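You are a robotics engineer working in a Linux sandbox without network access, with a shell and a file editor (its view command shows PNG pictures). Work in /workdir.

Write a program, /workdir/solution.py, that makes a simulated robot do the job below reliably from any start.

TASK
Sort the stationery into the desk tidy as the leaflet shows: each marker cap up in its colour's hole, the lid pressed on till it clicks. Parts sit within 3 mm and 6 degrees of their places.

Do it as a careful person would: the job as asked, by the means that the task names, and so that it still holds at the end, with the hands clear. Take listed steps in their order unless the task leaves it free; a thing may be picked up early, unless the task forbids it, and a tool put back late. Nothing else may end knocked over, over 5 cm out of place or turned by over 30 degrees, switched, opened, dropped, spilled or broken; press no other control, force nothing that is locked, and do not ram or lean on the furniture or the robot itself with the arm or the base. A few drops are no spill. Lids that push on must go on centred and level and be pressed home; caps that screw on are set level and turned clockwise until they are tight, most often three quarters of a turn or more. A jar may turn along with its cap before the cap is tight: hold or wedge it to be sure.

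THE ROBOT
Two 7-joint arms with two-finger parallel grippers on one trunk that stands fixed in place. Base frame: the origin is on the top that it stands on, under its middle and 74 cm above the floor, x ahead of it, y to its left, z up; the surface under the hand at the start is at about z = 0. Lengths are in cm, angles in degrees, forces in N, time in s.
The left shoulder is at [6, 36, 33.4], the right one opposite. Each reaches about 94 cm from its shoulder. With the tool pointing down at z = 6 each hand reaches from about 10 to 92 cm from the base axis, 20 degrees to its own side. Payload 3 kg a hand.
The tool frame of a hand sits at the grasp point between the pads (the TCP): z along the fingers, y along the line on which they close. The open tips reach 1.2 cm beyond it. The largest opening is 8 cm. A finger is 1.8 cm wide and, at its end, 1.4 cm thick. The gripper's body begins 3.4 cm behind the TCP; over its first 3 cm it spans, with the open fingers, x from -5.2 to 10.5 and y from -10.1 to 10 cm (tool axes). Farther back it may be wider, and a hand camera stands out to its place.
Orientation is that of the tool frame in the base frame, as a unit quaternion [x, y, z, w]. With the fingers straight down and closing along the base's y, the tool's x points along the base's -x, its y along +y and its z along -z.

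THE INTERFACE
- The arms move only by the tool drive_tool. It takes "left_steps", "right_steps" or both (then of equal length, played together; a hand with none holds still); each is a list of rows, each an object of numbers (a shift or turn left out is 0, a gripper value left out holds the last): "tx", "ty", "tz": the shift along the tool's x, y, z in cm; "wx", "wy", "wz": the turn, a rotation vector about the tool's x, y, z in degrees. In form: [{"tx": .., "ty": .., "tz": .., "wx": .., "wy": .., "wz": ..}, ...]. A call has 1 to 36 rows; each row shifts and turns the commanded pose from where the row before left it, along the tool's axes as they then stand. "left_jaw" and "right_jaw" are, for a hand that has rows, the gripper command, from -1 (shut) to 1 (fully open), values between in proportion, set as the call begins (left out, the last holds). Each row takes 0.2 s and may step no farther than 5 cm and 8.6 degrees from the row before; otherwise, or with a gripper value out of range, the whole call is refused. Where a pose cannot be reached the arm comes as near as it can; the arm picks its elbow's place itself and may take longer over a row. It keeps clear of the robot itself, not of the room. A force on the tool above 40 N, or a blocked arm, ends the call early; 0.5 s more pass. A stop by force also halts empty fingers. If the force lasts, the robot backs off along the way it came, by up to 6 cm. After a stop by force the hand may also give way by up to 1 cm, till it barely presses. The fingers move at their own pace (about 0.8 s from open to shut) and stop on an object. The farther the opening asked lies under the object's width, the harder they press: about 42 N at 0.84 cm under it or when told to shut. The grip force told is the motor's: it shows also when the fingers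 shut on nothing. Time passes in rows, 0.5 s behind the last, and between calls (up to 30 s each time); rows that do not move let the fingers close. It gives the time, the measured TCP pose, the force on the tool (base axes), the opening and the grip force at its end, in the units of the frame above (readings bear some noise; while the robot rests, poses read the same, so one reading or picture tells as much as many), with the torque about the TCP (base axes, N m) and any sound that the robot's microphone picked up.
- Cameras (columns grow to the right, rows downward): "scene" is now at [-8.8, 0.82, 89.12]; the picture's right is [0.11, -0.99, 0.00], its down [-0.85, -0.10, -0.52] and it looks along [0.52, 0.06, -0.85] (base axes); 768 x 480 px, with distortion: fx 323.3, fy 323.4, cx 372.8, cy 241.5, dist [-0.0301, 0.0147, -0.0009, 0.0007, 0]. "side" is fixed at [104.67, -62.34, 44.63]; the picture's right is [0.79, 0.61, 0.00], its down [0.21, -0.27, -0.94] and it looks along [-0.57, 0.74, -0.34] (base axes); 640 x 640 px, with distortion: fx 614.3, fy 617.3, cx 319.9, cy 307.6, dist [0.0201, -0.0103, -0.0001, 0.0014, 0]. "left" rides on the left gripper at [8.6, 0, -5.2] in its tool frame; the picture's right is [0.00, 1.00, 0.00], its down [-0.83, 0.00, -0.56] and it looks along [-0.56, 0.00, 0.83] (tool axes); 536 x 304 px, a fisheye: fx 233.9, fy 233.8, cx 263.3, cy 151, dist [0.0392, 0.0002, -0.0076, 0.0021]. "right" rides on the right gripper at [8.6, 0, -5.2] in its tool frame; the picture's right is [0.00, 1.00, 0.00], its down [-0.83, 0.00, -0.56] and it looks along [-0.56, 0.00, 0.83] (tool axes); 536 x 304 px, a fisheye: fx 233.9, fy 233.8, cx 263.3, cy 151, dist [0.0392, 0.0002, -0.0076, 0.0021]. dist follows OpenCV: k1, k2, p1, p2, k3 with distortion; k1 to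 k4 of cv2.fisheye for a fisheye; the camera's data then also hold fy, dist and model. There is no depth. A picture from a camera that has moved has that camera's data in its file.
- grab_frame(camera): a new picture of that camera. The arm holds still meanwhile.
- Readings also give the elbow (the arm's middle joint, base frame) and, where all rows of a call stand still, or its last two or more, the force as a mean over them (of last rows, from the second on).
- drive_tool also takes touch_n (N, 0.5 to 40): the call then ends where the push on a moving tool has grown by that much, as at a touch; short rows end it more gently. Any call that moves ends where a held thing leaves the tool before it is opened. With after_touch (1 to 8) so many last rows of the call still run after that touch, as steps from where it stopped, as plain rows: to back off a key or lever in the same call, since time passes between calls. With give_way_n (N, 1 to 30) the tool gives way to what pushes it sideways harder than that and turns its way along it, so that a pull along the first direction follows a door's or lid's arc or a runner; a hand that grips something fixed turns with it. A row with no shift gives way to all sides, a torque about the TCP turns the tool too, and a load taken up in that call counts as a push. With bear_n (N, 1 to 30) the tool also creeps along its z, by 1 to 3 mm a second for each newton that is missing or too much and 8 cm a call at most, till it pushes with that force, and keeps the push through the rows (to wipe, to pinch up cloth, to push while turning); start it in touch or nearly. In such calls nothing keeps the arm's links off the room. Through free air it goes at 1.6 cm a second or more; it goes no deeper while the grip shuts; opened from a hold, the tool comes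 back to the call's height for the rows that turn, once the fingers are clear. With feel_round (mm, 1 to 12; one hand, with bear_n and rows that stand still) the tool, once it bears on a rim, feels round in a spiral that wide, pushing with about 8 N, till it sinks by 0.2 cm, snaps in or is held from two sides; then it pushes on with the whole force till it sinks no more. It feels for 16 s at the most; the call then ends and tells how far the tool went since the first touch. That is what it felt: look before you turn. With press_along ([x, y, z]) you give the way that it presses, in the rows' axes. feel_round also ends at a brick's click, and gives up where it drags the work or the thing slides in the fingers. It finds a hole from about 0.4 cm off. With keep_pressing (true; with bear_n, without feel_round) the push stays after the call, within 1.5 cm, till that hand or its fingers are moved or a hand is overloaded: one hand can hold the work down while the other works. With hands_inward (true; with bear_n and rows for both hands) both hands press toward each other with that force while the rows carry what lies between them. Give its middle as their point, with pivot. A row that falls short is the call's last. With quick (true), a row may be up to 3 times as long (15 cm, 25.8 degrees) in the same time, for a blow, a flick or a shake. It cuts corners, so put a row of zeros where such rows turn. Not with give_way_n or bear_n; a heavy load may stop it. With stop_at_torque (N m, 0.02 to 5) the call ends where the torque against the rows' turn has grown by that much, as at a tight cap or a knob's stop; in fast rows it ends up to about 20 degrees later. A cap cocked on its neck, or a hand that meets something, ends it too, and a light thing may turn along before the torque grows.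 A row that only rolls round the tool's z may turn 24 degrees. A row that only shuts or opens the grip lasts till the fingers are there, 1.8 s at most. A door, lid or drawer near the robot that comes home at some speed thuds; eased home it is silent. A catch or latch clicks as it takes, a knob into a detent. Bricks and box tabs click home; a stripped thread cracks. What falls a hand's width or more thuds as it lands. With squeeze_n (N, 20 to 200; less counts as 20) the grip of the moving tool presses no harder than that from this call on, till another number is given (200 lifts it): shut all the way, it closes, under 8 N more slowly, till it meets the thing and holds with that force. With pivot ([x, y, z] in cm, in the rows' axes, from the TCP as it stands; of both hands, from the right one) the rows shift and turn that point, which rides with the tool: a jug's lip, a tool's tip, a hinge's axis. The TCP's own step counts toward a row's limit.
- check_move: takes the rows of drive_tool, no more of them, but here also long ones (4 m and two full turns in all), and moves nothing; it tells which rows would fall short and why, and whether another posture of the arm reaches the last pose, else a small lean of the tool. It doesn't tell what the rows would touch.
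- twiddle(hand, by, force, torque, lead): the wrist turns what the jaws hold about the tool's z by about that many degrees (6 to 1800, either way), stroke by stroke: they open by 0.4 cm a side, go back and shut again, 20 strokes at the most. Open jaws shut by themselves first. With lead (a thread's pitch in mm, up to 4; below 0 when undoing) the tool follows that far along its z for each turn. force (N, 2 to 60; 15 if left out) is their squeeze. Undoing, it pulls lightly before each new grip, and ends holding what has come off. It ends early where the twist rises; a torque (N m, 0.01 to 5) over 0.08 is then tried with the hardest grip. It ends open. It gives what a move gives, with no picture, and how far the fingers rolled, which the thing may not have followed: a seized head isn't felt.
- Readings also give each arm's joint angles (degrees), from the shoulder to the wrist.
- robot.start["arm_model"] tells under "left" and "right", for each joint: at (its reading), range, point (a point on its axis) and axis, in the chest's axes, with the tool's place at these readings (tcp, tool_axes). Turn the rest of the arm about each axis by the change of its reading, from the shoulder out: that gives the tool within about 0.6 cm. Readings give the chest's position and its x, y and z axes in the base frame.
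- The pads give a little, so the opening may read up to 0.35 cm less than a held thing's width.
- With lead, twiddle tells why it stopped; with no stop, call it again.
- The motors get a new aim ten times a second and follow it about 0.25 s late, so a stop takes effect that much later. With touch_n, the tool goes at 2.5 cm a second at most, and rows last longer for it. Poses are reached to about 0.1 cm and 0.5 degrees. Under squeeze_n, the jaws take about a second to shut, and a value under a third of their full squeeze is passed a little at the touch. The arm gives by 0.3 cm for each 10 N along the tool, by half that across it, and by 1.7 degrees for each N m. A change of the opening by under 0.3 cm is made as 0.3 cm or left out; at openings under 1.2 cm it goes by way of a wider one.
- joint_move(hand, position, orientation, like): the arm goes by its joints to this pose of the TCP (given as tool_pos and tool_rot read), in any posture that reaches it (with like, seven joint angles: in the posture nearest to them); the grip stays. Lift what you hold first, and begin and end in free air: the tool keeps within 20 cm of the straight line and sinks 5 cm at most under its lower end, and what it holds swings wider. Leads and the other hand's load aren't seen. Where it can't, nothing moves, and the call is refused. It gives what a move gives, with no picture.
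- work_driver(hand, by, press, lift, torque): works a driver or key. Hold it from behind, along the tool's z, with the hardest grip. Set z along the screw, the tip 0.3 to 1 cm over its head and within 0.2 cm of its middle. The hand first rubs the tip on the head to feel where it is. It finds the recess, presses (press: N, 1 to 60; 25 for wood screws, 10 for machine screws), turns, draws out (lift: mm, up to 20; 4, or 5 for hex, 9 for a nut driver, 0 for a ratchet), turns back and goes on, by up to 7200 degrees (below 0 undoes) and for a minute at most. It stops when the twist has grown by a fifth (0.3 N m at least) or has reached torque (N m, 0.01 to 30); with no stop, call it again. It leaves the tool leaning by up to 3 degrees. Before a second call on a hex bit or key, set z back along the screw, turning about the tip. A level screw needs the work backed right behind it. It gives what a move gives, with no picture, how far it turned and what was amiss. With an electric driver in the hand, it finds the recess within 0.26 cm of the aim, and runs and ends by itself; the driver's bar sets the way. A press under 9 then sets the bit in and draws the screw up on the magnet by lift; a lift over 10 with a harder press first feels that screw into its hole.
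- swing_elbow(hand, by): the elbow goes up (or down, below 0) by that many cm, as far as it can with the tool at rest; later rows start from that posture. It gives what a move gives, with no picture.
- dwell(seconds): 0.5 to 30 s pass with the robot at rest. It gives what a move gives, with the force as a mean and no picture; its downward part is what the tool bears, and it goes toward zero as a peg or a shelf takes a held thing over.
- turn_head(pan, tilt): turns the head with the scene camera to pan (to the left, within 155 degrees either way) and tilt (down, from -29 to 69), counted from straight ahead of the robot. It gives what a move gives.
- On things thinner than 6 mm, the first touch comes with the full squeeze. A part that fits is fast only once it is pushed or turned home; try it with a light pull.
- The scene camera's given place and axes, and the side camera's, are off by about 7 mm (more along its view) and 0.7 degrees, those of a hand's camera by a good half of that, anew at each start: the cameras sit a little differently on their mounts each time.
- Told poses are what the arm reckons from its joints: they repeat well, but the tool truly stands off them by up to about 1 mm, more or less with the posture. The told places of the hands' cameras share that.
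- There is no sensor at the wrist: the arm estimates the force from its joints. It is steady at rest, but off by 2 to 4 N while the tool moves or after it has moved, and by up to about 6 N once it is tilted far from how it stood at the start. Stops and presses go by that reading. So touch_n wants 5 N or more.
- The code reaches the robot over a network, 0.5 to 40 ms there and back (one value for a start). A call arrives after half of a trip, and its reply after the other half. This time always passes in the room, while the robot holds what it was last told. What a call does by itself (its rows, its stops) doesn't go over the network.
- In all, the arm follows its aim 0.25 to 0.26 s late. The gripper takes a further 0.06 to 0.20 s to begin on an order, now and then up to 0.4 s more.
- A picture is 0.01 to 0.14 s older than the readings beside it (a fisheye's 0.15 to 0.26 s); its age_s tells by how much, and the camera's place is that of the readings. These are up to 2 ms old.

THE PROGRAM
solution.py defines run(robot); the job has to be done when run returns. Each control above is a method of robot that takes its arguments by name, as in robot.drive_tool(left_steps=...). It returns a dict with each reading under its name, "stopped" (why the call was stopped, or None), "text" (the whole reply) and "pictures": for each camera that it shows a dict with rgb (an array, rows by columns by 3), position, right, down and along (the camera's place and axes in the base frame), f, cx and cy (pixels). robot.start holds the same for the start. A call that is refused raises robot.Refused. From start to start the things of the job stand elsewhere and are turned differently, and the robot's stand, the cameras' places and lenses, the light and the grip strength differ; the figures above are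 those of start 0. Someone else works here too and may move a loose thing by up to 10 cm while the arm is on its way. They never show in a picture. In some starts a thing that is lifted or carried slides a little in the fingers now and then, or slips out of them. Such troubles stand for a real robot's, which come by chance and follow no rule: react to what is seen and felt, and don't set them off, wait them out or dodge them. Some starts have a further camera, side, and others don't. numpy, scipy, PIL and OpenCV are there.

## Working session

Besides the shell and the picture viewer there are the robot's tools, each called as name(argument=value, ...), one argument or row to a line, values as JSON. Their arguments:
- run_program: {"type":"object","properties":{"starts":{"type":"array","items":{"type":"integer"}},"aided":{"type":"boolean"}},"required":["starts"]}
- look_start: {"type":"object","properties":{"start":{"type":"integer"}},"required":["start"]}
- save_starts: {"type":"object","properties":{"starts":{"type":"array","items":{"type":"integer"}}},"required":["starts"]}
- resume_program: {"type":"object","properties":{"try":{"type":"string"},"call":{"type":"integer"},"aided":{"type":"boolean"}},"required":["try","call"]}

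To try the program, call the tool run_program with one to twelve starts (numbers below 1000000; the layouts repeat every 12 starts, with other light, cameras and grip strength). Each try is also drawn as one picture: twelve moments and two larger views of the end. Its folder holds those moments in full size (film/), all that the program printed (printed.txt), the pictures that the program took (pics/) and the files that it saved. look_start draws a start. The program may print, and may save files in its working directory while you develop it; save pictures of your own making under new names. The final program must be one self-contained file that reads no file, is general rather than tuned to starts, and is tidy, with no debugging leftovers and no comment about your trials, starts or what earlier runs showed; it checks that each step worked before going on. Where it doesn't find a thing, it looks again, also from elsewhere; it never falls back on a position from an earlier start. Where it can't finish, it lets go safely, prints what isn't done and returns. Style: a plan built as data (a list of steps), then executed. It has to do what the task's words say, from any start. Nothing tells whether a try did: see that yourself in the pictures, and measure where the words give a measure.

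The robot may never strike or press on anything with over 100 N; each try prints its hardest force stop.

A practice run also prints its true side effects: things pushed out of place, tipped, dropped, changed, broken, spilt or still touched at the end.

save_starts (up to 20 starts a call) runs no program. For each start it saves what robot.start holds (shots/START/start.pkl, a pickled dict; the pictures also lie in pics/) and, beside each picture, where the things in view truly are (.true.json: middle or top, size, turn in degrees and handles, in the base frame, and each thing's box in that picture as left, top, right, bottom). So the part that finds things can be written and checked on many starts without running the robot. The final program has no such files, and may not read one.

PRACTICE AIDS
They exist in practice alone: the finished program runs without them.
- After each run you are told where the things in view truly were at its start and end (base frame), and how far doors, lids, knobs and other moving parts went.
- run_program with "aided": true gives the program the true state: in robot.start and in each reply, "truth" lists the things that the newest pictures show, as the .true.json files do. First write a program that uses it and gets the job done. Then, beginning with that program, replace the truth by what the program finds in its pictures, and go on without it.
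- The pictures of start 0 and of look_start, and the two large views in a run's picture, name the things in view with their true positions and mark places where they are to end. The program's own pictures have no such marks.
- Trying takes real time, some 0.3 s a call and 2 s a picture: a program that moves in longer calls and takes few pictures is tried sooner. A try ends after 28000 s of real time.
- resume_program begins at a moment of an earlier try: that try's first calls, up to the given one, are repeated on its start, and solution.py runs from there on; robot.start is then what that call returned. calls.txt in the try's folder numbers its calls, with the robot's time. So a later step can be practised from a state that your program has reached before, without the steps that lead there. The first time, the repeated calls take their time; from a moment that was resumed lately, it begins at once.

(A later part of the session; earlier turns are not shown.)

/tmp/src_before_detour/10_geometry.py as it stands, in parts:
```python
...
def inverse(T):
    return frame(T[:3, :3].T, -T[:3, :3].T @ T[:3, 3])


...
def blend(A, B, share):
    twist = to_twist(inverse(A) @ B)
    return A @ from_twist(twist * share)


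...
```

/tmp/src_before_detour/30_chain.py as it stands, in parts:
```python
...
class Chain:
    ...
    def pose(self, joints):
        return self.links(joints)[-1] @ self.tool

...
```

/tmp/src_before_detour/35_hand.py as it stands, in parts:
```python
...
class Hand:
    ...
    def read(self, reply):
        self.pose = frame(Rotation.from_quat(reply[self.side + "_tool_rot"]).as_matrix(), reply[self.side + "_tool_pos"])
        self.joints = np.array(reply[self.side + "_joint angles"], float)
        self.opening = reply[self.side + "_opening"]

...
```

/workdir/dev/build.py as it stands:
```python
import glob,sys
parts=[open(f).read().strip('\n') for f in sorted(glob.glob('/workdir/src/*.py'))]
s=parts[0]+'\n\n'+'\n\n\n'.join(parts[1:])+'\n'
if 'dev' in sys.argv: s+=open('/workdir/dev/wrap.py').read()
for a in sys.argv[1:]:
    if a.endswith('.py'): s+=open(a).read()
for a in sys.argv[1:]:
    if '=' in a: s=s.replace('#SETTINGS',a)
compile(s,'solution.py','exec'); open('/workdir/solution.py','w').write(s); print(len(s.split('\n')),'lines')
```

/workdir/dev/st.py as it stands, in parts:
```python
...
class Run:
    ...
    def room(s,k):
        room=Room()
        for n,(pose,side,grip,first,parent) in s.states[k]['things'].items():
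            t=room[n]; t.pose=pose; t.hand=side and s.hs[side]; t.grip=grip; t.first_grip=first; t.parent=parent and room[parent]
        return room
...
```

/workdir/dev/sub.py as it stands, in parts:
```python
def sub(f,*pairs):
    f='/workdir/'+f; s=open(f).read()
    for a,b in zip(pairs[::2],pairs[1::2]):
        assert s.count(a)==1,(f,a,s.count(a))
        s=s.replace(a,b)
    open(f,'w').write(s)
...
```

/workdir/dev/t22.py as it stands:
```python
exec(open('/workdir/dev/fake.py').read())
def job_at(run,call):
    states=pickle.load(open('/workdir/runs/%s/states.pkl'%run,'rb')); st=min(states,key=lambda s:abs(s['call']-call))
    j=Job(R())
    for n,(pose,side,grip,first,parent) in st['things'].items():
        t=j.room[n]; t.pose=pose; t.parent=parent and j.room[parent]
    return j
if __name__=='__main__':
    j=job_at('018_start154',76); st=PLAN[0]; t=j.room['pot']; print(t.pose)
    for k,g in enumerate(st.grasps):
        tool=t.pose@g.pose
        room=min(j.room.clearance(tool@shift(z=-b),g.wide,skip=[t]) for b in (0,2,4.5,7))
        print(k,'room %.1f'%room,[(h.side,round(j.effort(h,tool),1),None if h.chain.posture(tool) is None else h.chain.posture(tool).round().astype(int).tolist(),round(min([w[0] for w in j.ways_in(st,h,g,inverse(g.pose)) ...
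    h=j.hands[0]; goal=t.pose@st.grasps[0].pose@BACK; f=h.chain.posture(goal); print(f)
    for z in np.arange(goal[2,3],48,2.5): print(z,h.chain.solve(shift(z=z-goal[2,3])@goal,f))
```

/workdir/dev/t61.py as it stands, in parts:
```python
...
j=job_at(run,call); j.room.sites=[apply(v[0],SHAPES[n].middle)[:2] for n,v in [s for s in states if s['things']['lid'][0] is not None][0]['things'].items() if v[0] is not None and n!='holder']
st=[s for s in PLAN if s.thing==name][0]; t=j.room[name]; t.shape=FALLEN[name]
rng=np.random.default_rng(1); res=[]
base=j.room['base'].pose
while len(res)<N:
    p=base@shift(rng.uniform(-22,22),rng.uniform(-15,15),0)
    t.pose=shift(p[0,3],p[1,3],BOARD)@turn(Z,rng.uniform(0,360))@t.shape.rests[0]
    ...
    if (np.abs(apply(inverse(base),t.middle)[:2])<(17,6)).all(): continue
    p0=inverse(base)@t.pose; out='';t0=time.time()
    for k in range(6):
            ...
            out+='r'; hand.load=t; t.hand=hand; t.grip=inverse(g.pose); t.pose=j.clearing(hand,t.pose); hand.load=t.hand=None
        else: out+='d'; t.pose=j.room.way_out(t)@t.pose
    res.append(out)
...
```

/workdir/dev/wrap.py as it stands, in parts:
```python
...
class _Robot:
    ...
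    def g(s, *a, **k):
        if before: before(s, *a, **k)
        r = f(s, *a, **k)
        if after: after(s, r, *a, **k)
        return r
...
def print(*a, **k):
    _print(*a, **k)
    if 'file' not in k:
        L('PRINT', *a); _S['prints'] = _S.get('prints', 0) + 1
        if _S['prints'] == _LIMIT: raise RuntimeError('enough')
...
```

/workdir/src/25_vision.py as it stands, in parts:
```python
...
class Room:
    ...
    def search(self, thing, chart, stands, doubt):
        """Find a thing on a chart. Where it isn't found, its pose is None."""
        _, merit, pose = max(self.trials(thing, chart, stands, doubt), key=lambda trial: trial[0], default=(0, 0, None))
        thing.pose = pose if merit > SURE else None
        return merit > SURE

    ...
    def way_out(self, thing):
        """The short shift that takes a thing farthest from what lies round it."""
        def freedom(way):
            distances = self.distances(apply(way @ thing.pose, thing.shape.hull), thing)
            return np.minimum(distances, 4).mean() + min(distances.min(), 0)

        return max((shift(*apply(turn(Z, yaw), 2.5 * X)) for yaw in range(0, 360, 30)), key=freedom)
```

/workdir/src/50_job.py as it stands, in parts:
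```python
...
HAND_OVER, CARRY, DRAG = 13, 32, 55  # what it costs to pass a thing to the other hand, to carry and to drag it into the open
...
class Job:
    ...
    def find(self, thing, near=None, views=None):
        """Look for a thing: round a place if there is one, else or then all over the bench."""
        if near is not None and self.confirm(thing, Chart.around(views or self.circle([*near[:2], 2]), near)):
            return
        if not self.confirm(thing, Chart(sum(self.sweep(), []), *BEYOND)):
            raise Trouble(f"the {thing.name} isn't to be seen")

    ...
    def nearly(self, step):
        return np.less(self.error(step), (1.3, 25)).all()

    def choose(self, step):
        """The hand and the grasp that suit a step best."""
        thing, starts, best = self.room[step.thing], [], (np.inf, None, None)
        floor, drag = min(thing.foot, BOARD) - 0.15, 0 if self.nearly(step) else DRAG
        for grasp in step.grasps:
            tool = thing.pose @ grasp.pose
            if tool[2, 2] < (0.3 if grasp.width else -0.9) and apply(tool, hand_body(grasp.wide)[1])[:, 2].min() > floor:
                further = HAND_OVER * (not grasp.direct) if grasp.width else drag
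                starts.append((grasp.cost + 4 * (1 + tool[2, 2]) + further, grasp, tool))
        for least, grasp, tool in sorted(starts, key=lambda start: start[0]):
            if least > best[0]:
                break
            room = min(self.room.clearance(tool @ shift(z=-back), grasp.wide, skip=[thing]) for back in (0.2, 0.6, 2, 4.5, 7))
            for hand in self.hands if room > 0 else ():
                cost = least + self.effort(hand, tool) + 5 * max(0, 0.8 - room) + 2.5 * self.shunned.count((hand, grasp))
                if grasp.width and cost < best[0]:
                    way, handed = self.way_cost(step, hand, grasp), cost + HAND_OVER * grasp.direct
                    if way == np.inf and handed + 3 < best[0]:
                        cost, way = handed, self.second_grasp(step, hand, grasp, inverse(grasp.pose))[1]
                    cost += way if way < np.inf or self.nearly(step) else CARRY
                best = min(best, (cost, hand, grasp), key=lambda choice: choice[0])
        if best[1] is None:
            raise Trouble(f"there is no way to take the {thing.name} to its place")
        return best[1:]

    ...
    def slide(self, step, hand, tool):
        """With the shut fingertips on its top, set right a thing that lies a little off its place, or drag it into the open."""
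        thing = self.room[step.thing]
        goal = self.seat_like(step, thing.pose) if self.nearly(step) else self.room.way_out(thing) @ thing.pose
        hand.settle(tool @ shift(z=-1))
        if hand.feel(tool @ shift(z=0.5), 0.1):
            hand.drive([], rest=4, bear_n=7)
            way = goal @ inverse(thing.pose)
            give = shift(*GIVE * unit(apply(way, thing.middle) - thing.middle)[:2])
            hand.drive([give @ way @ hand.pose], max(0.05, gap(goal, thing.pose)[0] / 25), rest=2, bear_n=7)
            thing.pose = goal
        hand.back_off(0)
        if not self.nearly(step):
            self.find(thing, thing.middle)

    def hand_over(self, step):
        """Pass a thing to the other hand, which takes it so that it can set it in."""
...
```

```bash
cd /workdir && python3 - <<'EOF'
exec(open('dev/sub.py').read())
sub('src/50_job.py',
"0 if self.nearly(step) else DRAG\n", "0 if self.nearly(step) else DRAG + 15 * self.shunned.count(step)\n",
"""        if not self.nearly(step):
            self.find(thing, thing.middle)
""","""        if not self.nearly(step):
            self.shunned.append(step)
            self.find(thing, thing.middle)
""")
sub('dev/t61.py', "else: out+='d'; t.pose=j.room.way_out(t)@t.pose", "else: out+='d'; t.pose=blend(np.eye(4),j.room.way_out(t),0.25)@t.pose; j.shunned.append(st)",
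"out='';t0", "out='';j.shunned=[];t0",
"rng=np.random", "if len(sys.argv)>4: st.grasps[:]=[g for g in st.grasps if g.width or g.cost<1]\nrng=np.random",
"base=j.room['base'].pose\n","base=j.room['base'].pose\n",
"    p0=inverse(base)@t.pose;", "    if t.pose[0,3]<base[0,3]-6 and abs(t.pose[1,3]-8)<24: continue\n    p0=inverse(base)@t.pose;",
"rng.uniform(-22,22),rng.uniform(-15,15)","rng.uniform(-22,22),rng.uniform(-12,12)")
EOF
python3 dev/build.py;(OMP_NUM_THREADS=1 timeout 570 python3 dev/t61.py 034_start235 'pink clip' 60 > /tmp/a.txt 2>&1 &  OMP_NUM_THREADS=1 timeout 570 python3 dev/t61.py 034_start235 'pink clip' 60 no > /tmp/b.txt 2>&1; wait); cat /tmp/a.txt /tmp/b.txt
```

```text
1892 lines
[-18.8  -5.8] 17 ddrG 8.8 [67.8 23.5]
[-2.9  8.9] -119 ddddG 3.1 [57.2 16.1]
034_start235 pink clip Counter({'G': 34, 'rG': 13, 'drG': 8, 'dG': 2, 'ddrG': 1, 'ddddG': 1, 'ddG': 1})
[-20.   -7.8] 171 X 0.3 [42.  36.4]
[13.8 10.2] -18 X 0.2 [52.3 -0.4]
[-2.9  8.9] -119 X 0.2 [54.7 16.1]
[19.1 -1.3] 5 X 0.2 [40.  -3.2]
[ 7.3 10.2] 118 X 0.2 [53.8  5.9]
034_start235 pink clip Counter({'G': 34, 'rG': 21, 'X': 5})
```

```bash
cd /workdir && (OMP_NUM_THREADS=1 timeout 570 python3 dev/t61.py 034_start245 'second memo block' 60 > /tmp/a.txt 2>&1 &  OMP_NUM_THREADS=1 timeout 570 python3 dev/t61.py 034_start245 'green clip' 60 > /tmp/b.txt 2>&1; wait); cat /tmp/a.txt /tmp/b.txt; python3 dev/build.py dev dev/drop.py "_WHICH=['clip','second memo','first divider']; _STAGES=(1,2,3,4,5,6,7,8); _END=True"
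```

```text
034_start245 second memo block Counter({'G': 60})
[19.1 -1.3] 173 dddG 4.6 [47.9 32.7]
[11.9 -9.4] -110 dddG 3.5 [57.9 23.7]
[  1.4 -10.5] 127 dddddG 3.6 [60.3 13.3]
034_start245 green clip Counter({'G': 41, 'dG': 9, 'ddG': 7, 'dddG': 2, 'dddddG': 1})
2011 lines
```

run_program(
  starts=[255,256,259,260,262,263],
  aided=true,
)

```text
start 255: the program ran to its end; ended at 1798 s after 956 calls; force stops 0; side effects: none; picture: runs/036_start255/film.png
truly, at the start (base frame, cm): bamboo base middle [46.5, 11.8, 1.8], turned 90.0 degrees; mesh pot middle [34.9, -19.2, 5.4], turned 107.0 degrees; marker grid middle [54.5, -13.7, 3.1], turned 170.0 degrees; red flipchart marker middle [62.8, -6.9, 1.7], turned 96.0 degrees; black flipchart marker middle [62.7, -0.6, 1.7], turned -94.0 degrees; green flipchart marker middle [62.6, 5.1, 1.7], turned 83.0 degrees; blue flipchart marker middle [62.6, 10.9, 1.7], turned 94.0 degrees; frosted case middle [46.0, 36.8, 3.2], turned -178.0 degrees; divider middle [48.0, -26.7, 3.4], turned 90.0 degrees; memo block middle [63.5, 18.8, 1.8], turned 81.0 degrees; divider middle [48.0, -22.7, 3.4], turned 90.0 degrees; memo block middle [64.5, 28.3, 1.8], turned 104.0 degrees; big pink clip middle [65.0, -16.2, 1.4], turned 160.0 degrees; big green clip middle [64.5, 39.9, 1.4], turned 25.0 degrees; frosted lid middle [46.0, 50.0, 2.3], turned -180.0 degrees; slotted block middle [48.0, -24.7, 1.7], turned 90.0 degrees
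truly, at the end (base frame, cm): bamboo base middle [46.7, 11.8, 1.8], turned 90.0 degrees; mesh pot middle [46.7, 0.1, 6.4], turned 90.0 degrees; marker grid middle [46.7, 0.1, 10.9], turned 90.0 degrees; red flipchart marker middle [48.5, -1.7, 9.1], turned 45.0 degrees; black flipchart marker middle [44.9, -1.6, 9.1], turned 0.0 degrees; green flipchart marker middle [48.4, 1.9, 9.1], turned 112.0 degrees; blue flipchart marker middle [44.9, 1.8, 9.1], turned 180.0 degrees; frosted case middle [46.6, 17.0, 4.2], turned 90.0 degrees; divider middle [46.6, 13.2, 4.3], turned 90.0 degrees; memo block middle [46.6, 17.0, 3.2], turned 90.0 degrees; divider middle [46.5, 20.7, 4.3], turned 91.0 degrees; memo block middle [46.6, 16.9, 4.9], turned -90.0 degrees; big pink clip middle [46.5, 10.2, 2.8], turned -89.0 degrees; big green clip middle [46.5, 24.0, 2.8], turned 90.0 degrees; frosted lid middle [46.0, 50.0, 2.3], turned -180.0 degrees; slotted block middle [48.0, -24.7, 1.7], turned 90.0 degrees
left []

start 256: the program ran to its end; ended at 1895 s after 999 calls; force stops 0; side effects: none; picture: runs/036_start256/film.png
truly, at the start (base frame, cm): bamboo base middle [46.5, 11.8, 1.8], turned 90.0 degrees; mesh pot middle [40.3, -14.1, 5.4], turned -163.0 degrees; marker grid middle [54.5, -13.7, 3.1], turned 170.0 degrees; red flipchart marker middle [62.8, -6.9, 1.7], turned 96.0 degrees; black flipchart marker middle [62.7, -0.7, 1.7], turned -94.0 degrees; green flipchart marker middle [62.6, 5.1, 1.7], turned 83.0 degrees; blue flipchart marker middle [62.6, 10.8, 1.7], turned 94.0 degrees; frosted case middle [46.0, 36.8, 3.2], turned -178.0 degrees; divider middle [48.0, -26.7, 3.4], turned 90.0 degrees; memo block middle [67.2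, 19.2, 1.8], turned -91.0 degrees; divider middle [48.0, -22.7, 3.4], turned 90.0 degrees; memo block middle [64.5, 28.3, 1.8], turned 104.0 degrees; big pink clip middle [65.0, -16.2, 1.4], turned 160.0 degrees; big green clip middle [64.5, 39.8, 1.4], turned 25.0 degrees; frosted lid middle [46.0, 50.0, 2.3], turned 180.0 degrees; stationery board middle [52.5, 12.8, 0.5], turned 90.0 degrees
truly, at the end (base frame, cm): bamboo base middle [46.7, 11.8, 1.8], turned 90.0 degrees; mesh pot middle [46.7, -0.1, 6.4], turned 180.0 degrees; marker grid middle [46.6, 0.0, 10.9], turned 90.0 degrees; red flipchart marker middle [48.5, -1.8, 9.1], turned 44.0 degrees; black flipchart marker middle [44.8, -1.7, 9.1], turned -1.0 degrees; green flipchart marker middle [48.4, 1.7, 9.1], turned 112.0 degrees; blue flipchart marker middle [44.8, 1.7, 9.1], turned 180.0 degrees; frosted case middle [46.7, 16.9, 4.2], turned 90.0 degrees; divider middle [46.7, 13.1, 4.3], turned -90.0 degrees; memo block middle [46.7, 16.9, 3.2], turned -90.0 degrees; divider middle [46.7, 20.7, 4.3], turned 90.0 degrees; memo block middle [46.6, 16.9, 4.9], turned -90.0 degrees; big pink clip middle [46.8, 9.8, 2.8], turned 90.0 degrees; big green clip middle [46.6, 23.8, 2.8], turned 90.0 degrees; frosted lid middle [46.0, 50.0, 2.3], turned -180.0 degrees; slotted block middle [48.0, -24.7, 1.7], turned 90.0 degrees
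left []

start 259: the program ran to its end; ended at 1981 s after 1034 calls; force stops 0; side effects: none; picture: runs/036_start259/film.png
truly, at the start (base frame, cm): bamboo base middle [45.0, 15.3, 1.8], turned -103.0 degrees; mesh pot middle [42.5, -8.2, 5.4], turned 98.0 degrees; marker grid middle [54.5, -8.7, 3.1], turned 170.0 degrees; red flipchart marker middle [62.8, -1.9, 1.7], turned 96.0 degrees; black flipchart marker middle [62.7, 4.3, 1.7], turned -94.0 degrees; green flipchart marker middle [62.6, 10.1, 1.7], turned 83.0 degrees; blue flipchart marker middle [62.6, 15.8, 1.7], turned 94.0 degrees; frosted case middle [46.0, 41.8, 3.2], turned -178.0 degrees; divider middle [48.0, -21.7, 3.4], turned 90.0 degrees; memo block middle [67.7, 23.6, 1.8], turned -3.0 degrees; divider middle [48.0, -17.7, 3.4], turned 90.0 degrees; memo block middle [69.2, 34.1, 1.8], turned -172.0 degrees; big pink clip middle [65.0, -11.2, 1.4], turned 160.0 degrees; big green clip middle [64.5, 44.8, 1.4], turned 25.0 degrees; frosted lid middle [46.0, 55.0, 2.3], turned 180.0 degrees; slotted block middle [48.0, -19.7, 1.7], turned 90.0 degrees
truly, at the end (base frame, cm): bamboo base middle [45.2, 15.3, 1.8], turned -103.0 degrees; mesh pot middle [47.7, 26.8, 6.4], turned 78.0 degrees; marker grid middle [47.7, 26.8, 10.9], turned -103.0 degrees; red flipchart marker middle [46.3, 28.8, 9.1], turned 167.0 degrees; black flipchart marker middle [49.8, 28.1, 9.1], turned 122.0 degrees; green flipchart marker middle [45.6, 25.5, 9.1], turned -13.0 degrees; blue flipchart marker middle [49.0, 24.7, 9.1], turned 55.0 degrees; frosted case middle [44.0, 10.3, 4.2], turned 77.0 degrees; divider middle [44.8, 13.9, 4.3], turned -103.0 degrees; memo block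 middle [44.0, 10.4, 4.9], turned 78.0 degrees; divider middle [43.2, 6.7, 4.3], turned 77.0 degrees; memo block middle [44.0, 10.3, 3.2], turned -103.0 degrees; big pink clip middle [45.6, 17.0, 2.8], turned -102.0 degrees; big green clip middle [39.8, 3.0, 5.3], turned -88.0 degrees; frosted lid middle [46.0, 55.0, 2.3], turned -180.0 degrees; slotted block middle [48.0, -19.8, 1.7], turned 90.0 degrees
left ['green clip']

start 260: the program ran to its end; ended at 2523 s after 1284 calls; force stops 0; side effects: none; picture: runs/036_start260/film.png
truly, at the start (base frame, cm): bamboo base middle [46.5, 11.8, 1.8], turned 90.0 degrees; mesh pot middle [42.5, -13.2, 5.4], turned 98.0 degrees; marker grid middle [54.5, -13.7, 3.1], turned 170.0 degrees; red flipchart marker middle [62.8, -6.9, 1.7], turned 96.0 degrees; black flipchart marker middle [62.7, -0.6, 1.7], turned -94.0 degrees; green flipchart marker middle [62.6, 5.1, 1.7], turned 83.0 degrees; blue flipchart marker middle [62.6, 10.9, 1.7], turned 94.0 degrees; frosted case middle [46.0, 36.8, 3.2], turned -178.0 degrees; divider middle [48.0, -26.7, 3.4], turned 90.0 degrees; memo block middle [68.1, 19.0, 1.8], turned -7.0 degrees; divider middle [48.0, -22.7, 3.4], turned 90.0 degrees; memo block middle [59.8, 24.0, 1.8], turned -163.0 degrees; big pink clip middle [65.0, -16.2, 1.4], turned 160.0 degrees; big green clip middle [64.5, 39.9, 1.4], turned 25.0 degrees; frosted lid middle [36.0, 50.5, 2.3], turned 179.0 degrees; slotted block middle [48.0, -24.7, 1.7], turned 90.0 degrees
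truly, at the end (base frame, cm): bamboo base middle [44.6, 12.1, 1.8], turned 94.0 degrees; mesh pot middle [45.4, 0.4, 6.4], turned 94.0 degrees; marker grid middle [45.5, 0.4, 10.9], turned 94.0 degrees; red flipchart marker middle [47.4, -1.3, 9.1], turned 48.0 degrees; black flipchart marker middle [43.9, -1.4, 9.1], turned 4.0 degrees; green flipchart marker middle [47.1, 2.2, 9.1], turned 117.0 degrees; blue flipchart marker middle [43.5, 1.9, 9.1], turned -176.0 degrees; frosted case middle [44.2, 17.3, 4.2], turned 94.0 degrees; divider middle [44.0, 21.0, 4.3], turned 93.0 degrees; memo block middle [44.3, 17.4, 3.2], turned 93.0 degrees; divider middle [44.6, 10.7, 2.4], turned 69.0 degrees; memo block middle [44.3, 17.1, 4.9], turned -87.0 degrees; big pink clip middle [56.5, -7.0, 1.4], turned 111.0 degrees; big green clip middle [43.8, 24.2, 2.8], turned -86.0 degrees; frosted lid middle [35.9, 50.5, 2.3], turned 179.0 degrees; slotted block middle [48.0, -24.6, 1.7], turned 91.0 degrees
left ['first divider', 'pink clip']

start 262: the program ran to its end; ended at 3241 s after 1729 calls; force stops 0; side effects: none; picture: runs/036_start262/film.png
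truly, at the start (base frame, cm): bamboo base middle [46.5, 11.8, 1.8], turned 90.0 degrees; mesh pot middle [33.4, -16.0, 5.3], turned 157.0 degrees; marker grid middle [54.5, -13.7, 3.1], turned 170.0 degrees; red flipchart marker middle [62.8, -6.9, 1.7], turned 96.0 degrees; black flipchart marker middle [62.7, -0.6, 1.7], turned -94.0 degrees; green flipchart marker middle [62.6, 5.1, 1.7], turned 83.0 degrees; blue flipchart marker middle [62.6, 10.9, 1.7], turned 94.0 degrees; frosted case middle [46.0, 36.8, 3.2], turned -178.0 degrees; divider middle [48.0, -26.7, 3.4], turned 90.0 degrees; memo block middle [63.5, 18.8, 1.8], turned 81.0 degrees; divider middle [48.0, -22.7, 3.4], turned 90.0 degrees; memo block middle [66.5, 28.1, 1.8], turned 76.0 degrees; big pink clip middle [65.0, -16.2, 1.4], turned 160.0 degrees; big green clip middle [64.5, 39.9, 1.4], turned 25.0 degrees; frosted lid middle [46.0, 50.0, 2.3], turned -180.0 degrees; slotted block middle [48.0, -24.7, 1.7], turned 90.0 degrees
truly, at the end (base frame, cm): bamboo base middle [46.7, 11.7, 1.8], turned 90.0 degrees; mesh pot middle [46.7, -0.1, 6.4], turned 90.0 degrees; marker grid middle [46.7, -0.1, 10.9], turned 90.0 degrees; red flipchart marker middle [48.5, -1.9, 9.1], turned 45.0 degrees; black flipchart marker middle [44.9, -1.8, 9.1], turned 0.0 degrees; green flipchart marker middle [48.4, 1.6, 9.1], turned 113.0 degrees; blue flipchart marker middle [44.9, 1.6, 9.1], turned 180.0 degrees; frosted case middle [46.7, 16.9, 4.2], turned 90.0 degrees; divider middle [46.8, 20.6, 4.3], turned 90.0 degrees; memo block middle [46.7, 16.9, 3.2], turned 90.0 degrees; divider middle [50.3, 0.3, 13.3], turned -152.0 degrees; memo block middle [46.7, 16.8, 4.9], turned -91.0 degrees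; big pink clip middle [46.5, 10.2, 2.8], turned -90.0 degrees; big green clip middle [46.7, 23.7, 2.8], turned 96.0 degrees; frosted lid middle [46.0, 50.0, 2.3], turned -180.0 degrees; slotted block middle [48.0, -24.6, 1.7], turned 90.0 degrees
left ['first divider', 'green clip']

start 263: the program ran to its end; ended at 2400 s after 1239 calls; force stops 0; side effects: none; picture: runs/036_start263/film.png
truly, at the start (base frame, cm): bamboo base middle [41.5, 11.8, 1.8], turned 90.0 degrees; mesh pot middle [35.1, -12.1, 5.4], turned -59.0 degrees; marker grid middle [49.5, -13.7, 3.1], turned 170.0 degrees; red flipchart marker middle [57.8, -6.9, 1.7], turned 96.0 degrees; black flipchart marker middle [57.7, -0.6, 1.7], turned -94.0 degrees; green flipchart marker middle [57.6, 5.1, 1.7], turned 83.0 degrees; blue flipchart marker middle [57.6, 10.9, 1.7], turned 94.0 degrees; frosted case middle [41.0, 36.8, 3.2], turned -178.0 degrees; divider middle [43.0, -26.7, 3.4], turned 90.0 degrees; memo block middle [58.5, 18.8, 1.8], turned 81.0 degrees; divider middle [43.0, -22.7, 3.4], turned 90.0 degrees; memo block middle [63.4, 29.2, 1.8], turned -107.0 degrees; big pink clip middle [60.0, -16.2, 1.4], turned 160.0 degrees; big green clip middle [59.5, 39.9, 1.4], turned 25.0 degrees; frosted lid middle [41.0, 50.0, 2.3], turned -180.0 degrees; stationery board middle [47.5, 12.8, 0.5], turned 90.0 degrees
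truly, at the end (base frame, cm): bamboo base middle [41.2, 12.7, 1.8], turned 91.0 degrees; mesh pot middle [41.3, 0.8, 6.4], turned -89.0 degrees; marker grid middle [41.3, 0.8, 10.9], turned 91.0 degrees; red flipchart marker middle [43.0, -0.9, 9.1], turned 46.0 degrees; black flipchart marker middle [39.5, -0.9, 9.1], turned 2.0 degrees; green flipchart marker middle [43.0, 2.6, 9.1], turned 113.0 degrees; blue flipchart marker middle [39.4, 2.5, 9.1], turned -180.0 degrees; frosted case middle [41.0, 17.9, 4.2], turned 91.0 degrees; divider middle [40.9, 21.7, 4.3], turned 91.0 degrees; memo block middle [40.5, 18.0, 3.4], turned 90.0 degrees; divider middle [39.1, 17.3, 2.4], turned -173.0 degrees; memo block middle [41.0, 18.0, 5.1], turned -89.0 degrees; big pink clip middle [40.9, 11.2, 2.8], turned -89.0 degrees; big green clip middle [40.9, 24.8, 2.8], turned 91.0 degrees; frosted lid middle [41.0, 50.0, 2.3], turned -180.0 degrees; slotted block middle [43.0, -24.7, 1.7], turned 90.0 degrees
left ['first divider']
```

```bash
cd /workdir && python3 dev/build.py && for d in runs/0[12]*_start* runs/03[0-4]*_start*; do [ -f $d/log.txt ] || continue; if grep -q " DROP" $d/log.txt; then continue; fi; n=$(grep -c "PRINT.*left the tool" $d/log.txt); e=$(tail -1 $d/printed.txt | cut -c1-60); s=$(grep "stop .*left the tool" $d/log.txt | sed -E 's/.*\] (\[[-0-9., ]+\]) \[[-0-9., ]+\] ([0-9.]+) \[.*/\1/' | tr '\n' ' '); w=$(grep "PRINT.*left the tool" $d/log.txt | sed -E 's/.*PRINT ([a-z ]+):.*/\1/' | tr '\n' ','); echo "$(basename $d) $n $w $s | $e"; done | awk '$2>0 || !/Everything/' | cut -c1-220
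```

```text
1892 lines
010_start132 0   | 
010_start135 0   | 
011_start132 0   | Not done: blue marker, red marker, black marker, case, first
011_start135 0   | Not done: blue marker, red marker, black marker, case, first
012_start133 0   | Not done: grid, green marker, blue marker, red marker, black
012_start134 0   | Not done: green marker, blue marker, red marker, black marke
013_start133 0   | Not done: black marker, case, first divider, second divider,
013_start134 1 grid, [54.53, -8.8, 11.19]  | Not done: red marker, black marker, case, first divider, sec
014_start135 0   | 
015_start137 0   | 
015_start138 0   | 
015_start139 0   | 
015_start141 0   | 
015_start147 1 second memo block, [64.4, 28.37, 4.11]  | 
017_start147 1 first divider, [48.28, -22.54, 18.23]  | Everything is in its place.
018_start146 2 second memo block,pink clip, [56.2, 25.24, 15.6] [58.94, 0.19, 20.23]  | Everything is in its place.
018_start154 0   | 
024_start186 1 grid, [45.35, -10.0, 19.95]  | Everything is in its place.
024_start187 1 second divider, [42.96, 6.22, 11.34]  | Everything is in its place.
024_start188 0   | 
024_start190 1 grid, [54.45, -13.69, 10.26]  | Everything is in its place.
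024_start191 2 grid,pink clip, [49.42, -13.76, 10.99] [41.51, 10.21, 18.46]  | 
025_start186 1 lid, [46.01, 49.87, 9.65]  | Everything is in its place.
025_start194 0   | 
025_start198 1 case, [45.88, 41.24, 10.74]  | Everything is in its place.
026_start200 1 first memo block, [59.86, 24.21, 8.91]  | Everything is in its place.
026_start204 1 second divider, [41.76, 20.55, 17.43]  | 
026_start207 1 case, [45.63, 41.31, 10.67]  | Everything is in its place.
028_start204 0   | KeyError: 'chest axes'
029_start204 0  [56.67, 0.25, 32.17]  | 
030_start204 0   | left ['first memo block', 'second memo block', 'pink clip', 
031_start187 0   | left ['first memo block', 'second memo block', 'pink clip', 
032_start221 1 lid, [46.09, 50.0, 9.53]  | Everything is in its place.
032_start224 1 second memo block, [59.3, 16.94, 15.64]  | Everything is in its place.
032_start226 1 second divider, [47.91, -22.76, 11.01]  | Everything is in its place.
034_start235 1 pink clip, [51.48, 11.26, 13.27]  | 
034_start244 1 first divider, [52.04, -9.45, 23.53]  | Everything is in its place.
034_start245 1 second memo block, [61.75, 27.71, 15.24]  | Everything is in its place.
034_start249 2 second divider,first memo block, [48.14, -22.77, 17.51] [69.35, 27.52, 9.24]  | Everything is in its place.
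034_start250 1 second memo block, [66.55, 28.03, 8.98]  | Everything is in its place.
```

```bash
cd /workdir && grep -v "travel\|   jaws" runs/034_start235/log.txt | sed -n '/===== green marker/,/===== blue marker/p' | cut -c1-250 | head -70
```

```text
 158  273.4 ===== green marker
 158  273.4  choose green marker left 0 [ 0.   -0.4  11.35] 1.65 tilt 0 [ 23.  36.   3. 119.  -4.  25.  22.]
 163  286.7   search green marker True [69.33  9.24  1.75] y82.8 l90.0 [(1.46, 0.92), (1.41, 0.92), (0.92, 0.56), (0.88, 0.53)] TRUE d[ 0.04 -0.01  0.05] dy-0.2 tilt90
 163  286.7  approach [69.33  9.24  1.75] y82.8 l90.0 [0. 0. 0. 0. 0. 0.] TRUE d[ 0.04 -0.01  0.05] dy-0.2 tilt90
 170  297.0    stop touch [] [58.03, 10.68, 2.15] [0.5, 0.6, 2.2] 3.19 
 178  311.3   line_up grip [-0.19  0.12  0.26 -0.49  0.1  -0.02] [ 0.84  0.58 30.  ] TRUE d[ 0.03 -0.24 -0.08] dy-0.5 tilt26 | parent [  0.89   0.92 207.  ] TRUE d[ 0.09 -0.02 -0.08] dy-0.3 tilt0 drift [-0.04  0.09  0.03  0.05  0.11  0.11]
 184  318.6   line_up grip [ 0.05  0.06  0.18 -0.5   0.2  -0.4 ] [ 0.53  0.24 27.  ] TRUE d[ 0.04 -0.31  0.04] dy-0.1 tilt4 | parent [0.95 0.6  7.  ] TRUE d[ 0.09 -0.02 -0.08] dy-0.3 tilt0 drift [-0.04  0.09  0.03  0.05  0.11  0.11]
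 186  323.7    stop touch [] [45.67, 24.95, 22.61] [-0.8, -2.0, 3.3] 1.61 
 186  323.7   lower False entry 1 height 0.00 [ 0.07 -0.02  9.03]
 191  329.5   line_up grip [-0.57  0.08  0.56 -0.76 -3.05 -0.43] [ 0.79  0.6  29.  ] TRUE d[-0.05 -0.49 -0.43] dy-0.4 tilt26 | parent [  0.9    0.93 207.  ] TRUE d[ 0.09 -0.02 -0.08] dy-0.3 tilt0 drift [-0.07  0.05  0.07 -0.07  0.13  0.09]
 197  336.7   line_up grip [-0.31  0.08  0.34 -0.7   0.05 -0.2 ] [ 0.82  0.2  28.  ] TRUE d[ 0.07 -0.12 -0.32] dy-0.3 tilt7 | parent [0. 0. 0.] TRUE d[ 0.09 -0.02 -0.08] dy-0.3 tilt0 drift [-0.07  0.05  0.07 -0.07  0.13  0.09]
 199  342.1    stop touch [] [45.5, 24.73, 22.57] [-2.7, -2.8, 2.8] 1.61 
 199  342.1   lower False entry 1 height 0.00 [-0.02 -0.06  8.59]
 204  348.1   line_up grip [-0.09  0.08  0.24 -0.73  0.08 -0.28] [ 0.73  0.6  28.  ] TRUE d[ 0.05 -0.24 -0.03] dy-0.1 tilt26 | parent [  0.92   0.93 207.  ] TRUE d[ 0.09 -0.02 -0.08] dy-0.3 tilt0 drift [-0.06  0.08  0.04 -0.02  0.1   0.11]
 214  367.9    stop touch [] [58.03, 10.66, 2.25] [-0.8, 1.2, 2.5] 1.61 
 217  372.7 PRINT green marker: the green marker doesn't sit in the hand as it should
 232  393.6  choose green marker left 0 [ 0.   -0.4  11.35] 1.65 tilt 1 [ 23.  36.   3. 119.  -5.  25.  22.]
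 237  407.1   search green marker True [69.31  9.17  1.87] y82.3 l90.5 [(1.48, 0.92), (1.43, 0.92), (0.93, 0.56), (0.87, 0.52)] TRUE d[ 0.03 -0.03  0.1 ] dy-0.7 tilt90
 237  407.1  approach [69.31  9.17  1.87] y82.3 l90.5 [0. 0. 0. 0. 0. 0.] TRUE d[ 0.03 -0.03  0.1 ] dy-0.7 tilt90
 244  417.5    stop touch [] [58.09, 10.63, 2.17] [-0.6, 0.1, 2.2] 3.19 
 252  431.9   line_up grip [ 0.04  0.09  0.24 -1.03  0.16 -0.24] [ 0.59  0.61 28.  ] TRUE d[ 0.05 -0.31  0.11] dy-1.3 tilt25 | parent [  0.87   0.92 207.  ] TRUE d[ 0.09 -0.02 -0.08] dy-0.3 tilt0 drift [-0.03  0.08  0.02 -0.    0.12  0.05]
 258  439.2   line_up grip [ 0.03  0.09  0.24 -1.03  0.07 -0.21] [ 0.57  0.21 28.  ] TRUE d[ 0.08 -0.33 -0.03] dy-1.1 tilt5 | parent [0.99 0.8  7.  ] TRUE d[ 0.09 -0.02 -0.08] dy-0.3 tilt0 drift [-0.03  0.08  0.02 -0.    0.12  0.05]
 263  447.8    stop touch [] [45.57, 24.83, 22.56] [-0.9, -1.6, 3.3] 1.61 
 263  447.8   lower False entry 1 height 0.00 [ 0.01 -0.08  8.97]
 268  453.6   line_up grip [-0.21  0.12  0.3  -0.56  0.09 -0.02] [ 0.79  0.58 30.  ] TRUE d[ 0.1  -0.3  -0.16] dy-0.3 tilt25 | parent [  0.91   0.92 207.  ] TRUE d[ 0.09 -0.02 -0.08] dy-0.3 tilt0 drift [-0.04  0.06  0.04 -0.03  0.1   0.03]
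 274  460.9   line_up grip [-0.5   0.08  0.49 -0.9  -1.16 -0.4 ] [ 0.81  0.21 30.  ] TRUE d[ 0.03 -0.18 -0.52] dy-0.6 tilt5 | parent [0.96 0.8  9.  ] TRUE d[ 0.09 -0.02 -0.08] dy-0.3 tilt0 drift [-0.04  0.06  0.04 -0.03  0.1   0.03]
 280  470.9    stop touch [] [45.46, 24.56, 22.49] [-1.5, -2.8, 3.1] 1.61 
 280  470.9   lower False entry 1 height 0.00 [-0.06 -0.08  8.36]
 289  489.1    stop touch [] [58.14, 10.75, 2.28] [0.5, 0.6, 4.3] 1.61 
 292  493.9 PRINT green marker: the green marker doesn't sit in the hand as it should
 307  514.9  choose green marker left 0 [ 0.   -0.4  11.35] 1.65 tilt 1 [ 23.  36.   3. 119.  -5.  24.  22.]
 312  528.4   search green marker True [69.29  9.18  1.93] y82.0 l90.8 [(1.44, 0.88), (1.38, 0.87), (0.92, 0.55), (0.86, 0.52)] TRUE d[-0.09  0.02  0.14] dy-0.0 tilt90
 312  528.4  approach [69.29  9.18  1.93] y82.0 l90.8 [0. 0. 0. 0. 0. 0.] TRUE d[-0.09  0.02  0.14] dy-0.0 tilt90
 314  533.3    stop touch [] [58.05, 10.73, 2.16] [-1.1, 1.3, 2.3] 3.19 
 322  547.5   line_up grip [ 0.01  0.09  0.02 -0.77  0.03 -0.08] [ 0.91  0.57 27.  ] TRUE d[ 0.1  -0.06  0.08] dy-1.0 tilt29 | parent [  0.89   0.93 207.  ] TRUE d[ 0.09 -0.02 -0.08] dy-0.3 tilt0 drift [-0.08  0.09  0.03  0.01  0.16  0.07]
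 328  554.8   line_up grip [-0.01  0.1   0.04 -1.16  0.01 -0.12] [ 0.89  0.21 27.  ] TRUE d[ 0.14 -0.17  0.07] dy-1.1 tilt0 | parent [0.9 0.8 4. ] TRUE d[ 0.09 -0.02 -0.08] dy-0.3 tilt0 drift [-0.08  0.09  0.03  0.01  0.16  0.07]
 335  570.6    stop touch [] [45.51, 25.09, 13.73] [-2.0, -2.4, 3.2] 1.61 
 335  570.6   lower True entry 1 height 0.00 [-0.04 -0.03  0.09]
 351  595.2  seated green marker True 3 [0.18 0.01] [-0.07  0.06  0.   -0.01  0.    0.05] [ 0.74  0.93 97.  ] TRUE d[ 0.19 -0.16 -0.12] dy-1.1 tilt0
 351  595.2 ===== blue marker
```

```bash
cd /workdir && cat > dev/t63.py <<'EOF'
import glob,re,collections
rows=[];ent=collections.Counter()
for d in sorted(glob.glob('runs/02[4-9]*')+glob.glob('runs/03[0-6]*')):
    try: L=open(d+'/log.txt').read().split('\n')
    except: continue
    step=None;last=None;seq=''
    for l in L:
        m=re.search(r'===== (.*)',l)
        if m:
            if step and seq:
                ent[(step.split()[-1],seq if len(seq)<12 else seq[:12])]+=1
                if 'marker' in step and seq!='T': print(d,step,seq,tl)
            step=m.group(1);seq='';tl=[]
        if 'line_up grip' in l:
            m=re.search(r'tilt(\d+) \|',l); last=m and int(m.group(1))
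        m=re.search(r'lower (True|False)',l)
        if m: seq+=m.group(1)[0]; tl.append(last)
        if 'PRINT' in l: seq+='p'
for k,v in sorted(ent.items()): print(k,v)
EOF
python3 dev/t63.py
```

```text
runs/024_start187 black marker FT [1, 1]
runs/024_start189 blue marker FT [3, 1]
runs/024_start191 black marker FT [3, 3]
runs/025_start186 blue marker FT [3, 1]
runs/025_start192 blue marker FT [1, 1]
runs/025_start198 blue marker FT [2, 2]
runs/026_start207 blue marker FT [3, 1]
runs/032_start224 green marker FFFT [4, 4, 4, 4]
runs/032_start230 green marker FT [3, 1]
runs/034_start235 green marker FFpFFpT [4, 7, 5, 5, 0]
runs/034_start235 red marker FT [4, 3]
runs/034_start254 green marker FT [2, 1]
runs/034_start254 black marker FT [4, 1]
runs/036_start262 red marker FT [4, 0]
('block', 'T') 109
('block', 'Tp') 3
('block', 'pT') 11
('block', 'pTp') 1
('block', 'ppT') 2
('case', 'FFFTpT') 1
('case', 'FT') 2
('case', 'FpT') 1
('case', 'T') 73
('case', 'pT') 3
('clip', 'T') 86
('clip', 'Tp') 28
('clip', 'pT') 4
('clip', 'pp') 1
('clip', 'ppT') 2
('clip', 'ppp') 3
('clip', 'pppp') 2
('divider', 'FFFFFFFFFpFF') 1
('divider', 'FFFFFpppT') 1
('divider', 'FT') 3
('divider', 'T') 114
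('divider', 'p') 8
('divider', 'pFFpp') 1
('divider', 'pT') 13
('divider', 'pp') 3
('divider', 'ppFFFFFFFFFp') 1
('divider', 'ppFFFFFFFpFF') 1
('divider', 'ppFFFFp') 1
('divider', 'ppT') 1
('divider', 'ppp') 10
('divider', 'pppT') 1
('divider', 'pppp') 2
('divider', 'ppppp') 1
('grid', 'T') 61
('grid', 'TpT') 2
('grid', 'pT') 2
('grid', 'ppT') 1
('marker', 'FFFT') 1
('marker', 'FFpFFpT') 1
('marker', 'FT') 12
('marker', 'T') 250
('pot', 'FFFpFT') 1
('pot', 'FT') 2
('pot', 'T') 62
('pot', 'pFFT') 1
```

```bash
cd /workdir && cat dev/fin.py; python3 dev/fin.py 034; python3 dev/fin.py 032
```

```text
import pickle,glob,sys,re,numpy as np
np.set_printoptions(precision=2,suppress=True,linewidth=200,sign=' ')
for run in sorted(r for p in sys.argv[1:] for r in glob.glob('/workdir/runs/%s*'%p)):
    S=pickle.load(open(run+'/states.pkl','rb')); last={}
    for s in S:
        by={}
        for t in s['truth']: by.setdefault(t['name'],[]).append(t)
        for n,ts in by.items():
            if n not in('memo block','divider') or len(ts)==2: last[n]=ts
    b=last['bamboo base'][0]; a=np.radians(b['yaw']); R=np.array([[np.cos(a),np.sin(a)],[-np.sin(a),np.cos(a)]])
    rel=lambda t,o: R@(np.subtract(t['centre'],o['centre'])[:2]); c=last['frosted case'][0]
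    out=[rel(c,b)-(5.2,0),rel(last['big pink clip'][0],c)-(-6.9,0),rel(last['big green clip'][0],c)-(6.9,0),*[rel(m,c) for m in sorted(last['memo block'],key=lambda m:m['centre'][2])]]
    est=[re.findall(r'seated (\w+ clip|\w+ memo block) True \d \[\s*([\d.]+)',open(run+'/log.txt').read())]
    print(run[-3:],*out,'|',[e[1] for e in est[0]])
235 [-0.08 -0.04] [  7.24  10.91] [ 0.06 -0.05] [ 0.08  0.12] [ 0.2   0.04] | ['0.08', '0.15', '0.06']
243 [-0.   0.1] [ 0.  -0.1] [-0.1  0. ] [ 0.  -0.1] [-0.1 -0.1] | ['0.07', '0.09', '0.15', '0.09']
244 [-0.1  0. ] [-0.1 -0. ] [-0.1  0. ] [ 0.1  0. ] [ 0.  0.] | ['0.12', '0.05', '0.04', '0.01']
245 [-0.1  0. ] [-0.1 -0.1] [-0.1  0. ] [-0.1 -0. ] [-0.1 -0. ] | ['0.08', '0.05', '0.09', '0.1']
246 [ 0.1 -0.1] [ 0.1 -0. ] [-0.  0.] [-0.   0.1] [-0.1 -0.1] | ['0.01', '0.1', '0.11', '0.14']
248 [ 0.  -0.1] [-0.  -0.1] [-0.  0.] [-0.   0.1] [-0.1 -0.1] | ['0.05', '0.17', '0.1', '0.05']
249 [ 0.  0.] [-0.1  0.1] [-0.1  0. ] [-0.1 -0. ] [-0.2 -0. ] | ['0.04', '0.13', '0.03', '0.05']
250 [ 0.  -0.1] [ 0.2 -0. ] [-0.  -0.1] [ 0.1 -0.1] [ 0.1  0. ] | ['0.1', '0.11', '0.05', '0.13']
251 [-0.1  0.1] [ 0.1 -0. ] [-0.   0.1] [-0.1 -0. ] [ 0.  -0.1] | ['0.06', '0.1', '0.09', '0.1']
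252 [ 0.   -0.01] [ 0.1   0.08] [-0.    0.12] [-0.   0.1] [ 0.  0.] | ['0.03', '0.08', '0.11', '0.08']
253 [-0.1  0.1] [ 0. -0.] [ 0.   0.1] [ 0.1  0. ] [-0.   0.1] | ['0.11', '0.12', '0.', '0.05']
254 [-0.1  0. ] [ 0.  -0.1] [-0.1  0. ] [-0.1 -0.1] [ 0.  -0.1] | ['0.09', '0.09', '0.14', '0.01']
220 [ 0.1  0.1] [ 0.  -0.1] [ 0.  0.] [-0.1 -0. ] [-0.1 -0. ] | ['0.01', '0.04', '0.14', '0.04']
221 [ 0.1  0. ] [-0. -0.] [-0.2  0. ] [-0.1  0.1] [-0.1 -0. ] | ['0.05', '0.09', '0.09', '0.13']
222 [ 0.  0.] [-0.1 -0. ] [-0.   0.1] [ 0.  -0.1] [-0.1 -0.1] | ['0.06', '0.13', '0.12', '0.07']
223 [ 0.04 -0.02] [-0.09  0.03] [ 0.06  0.07] [-0.1  -0.02] [ 0.  0.] | ['0.11', '0.08', '0.1', '0.17']
224 [ 0.1  0. ] [-0.1 -0. ] [-0.1  0.1] [-0.2 -0. ] [ 0.  0.] | ['0.13', '0.05', '0.08', '0.05']
225 [ 0.1 -0.1] [-0. -0.] [-0.1  0. ] [ 0.  0.] [-0.1 -0. ] | ['0.02', '0.03', '0.08', '0.05']
226 [ 0.1  0.1] [ 0.1 -0.1] [-0.1  0.1] [ 0.  0.] [-0.1 -0.1] | ['0.06', '0.03', '0.11', '0.07']
227 [-0.1  0.1] [ 0.1 -0.1] [ 0.1  0. ] [ 0.  -0.1] [ 0.1  0. ] | ['0.07', '0.08', '0.1', '0.04']
228 [-0.    0.09] [ 0.2  -0.02] [ 0.   -0.08] [ 0.1  0. ] [-0.1 -0. ] | ['0.04', '0.12', '0.08', '0.03']
229 [-0.1  0.1] [ 0. -0.] [-0.1  0. ] [-0.1  0.1] [ 0.1  0. ] | ['0.08', '0.06', '0.09', '0.07']
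230 [-0.   0.1] [-0.1 -0. ] [ 0.   0.1] [ 0.  -0.1] [-0.1 -0.2] | ['0.04', '0.16', '0.04', '0.16']
231 [-0.1  0. ] [ 0.2 -0.1] [-0.   0.1] [ 0.  0.] [ 0.  0.] | ['0.07', '0.08', '0.15', '0.05']
```

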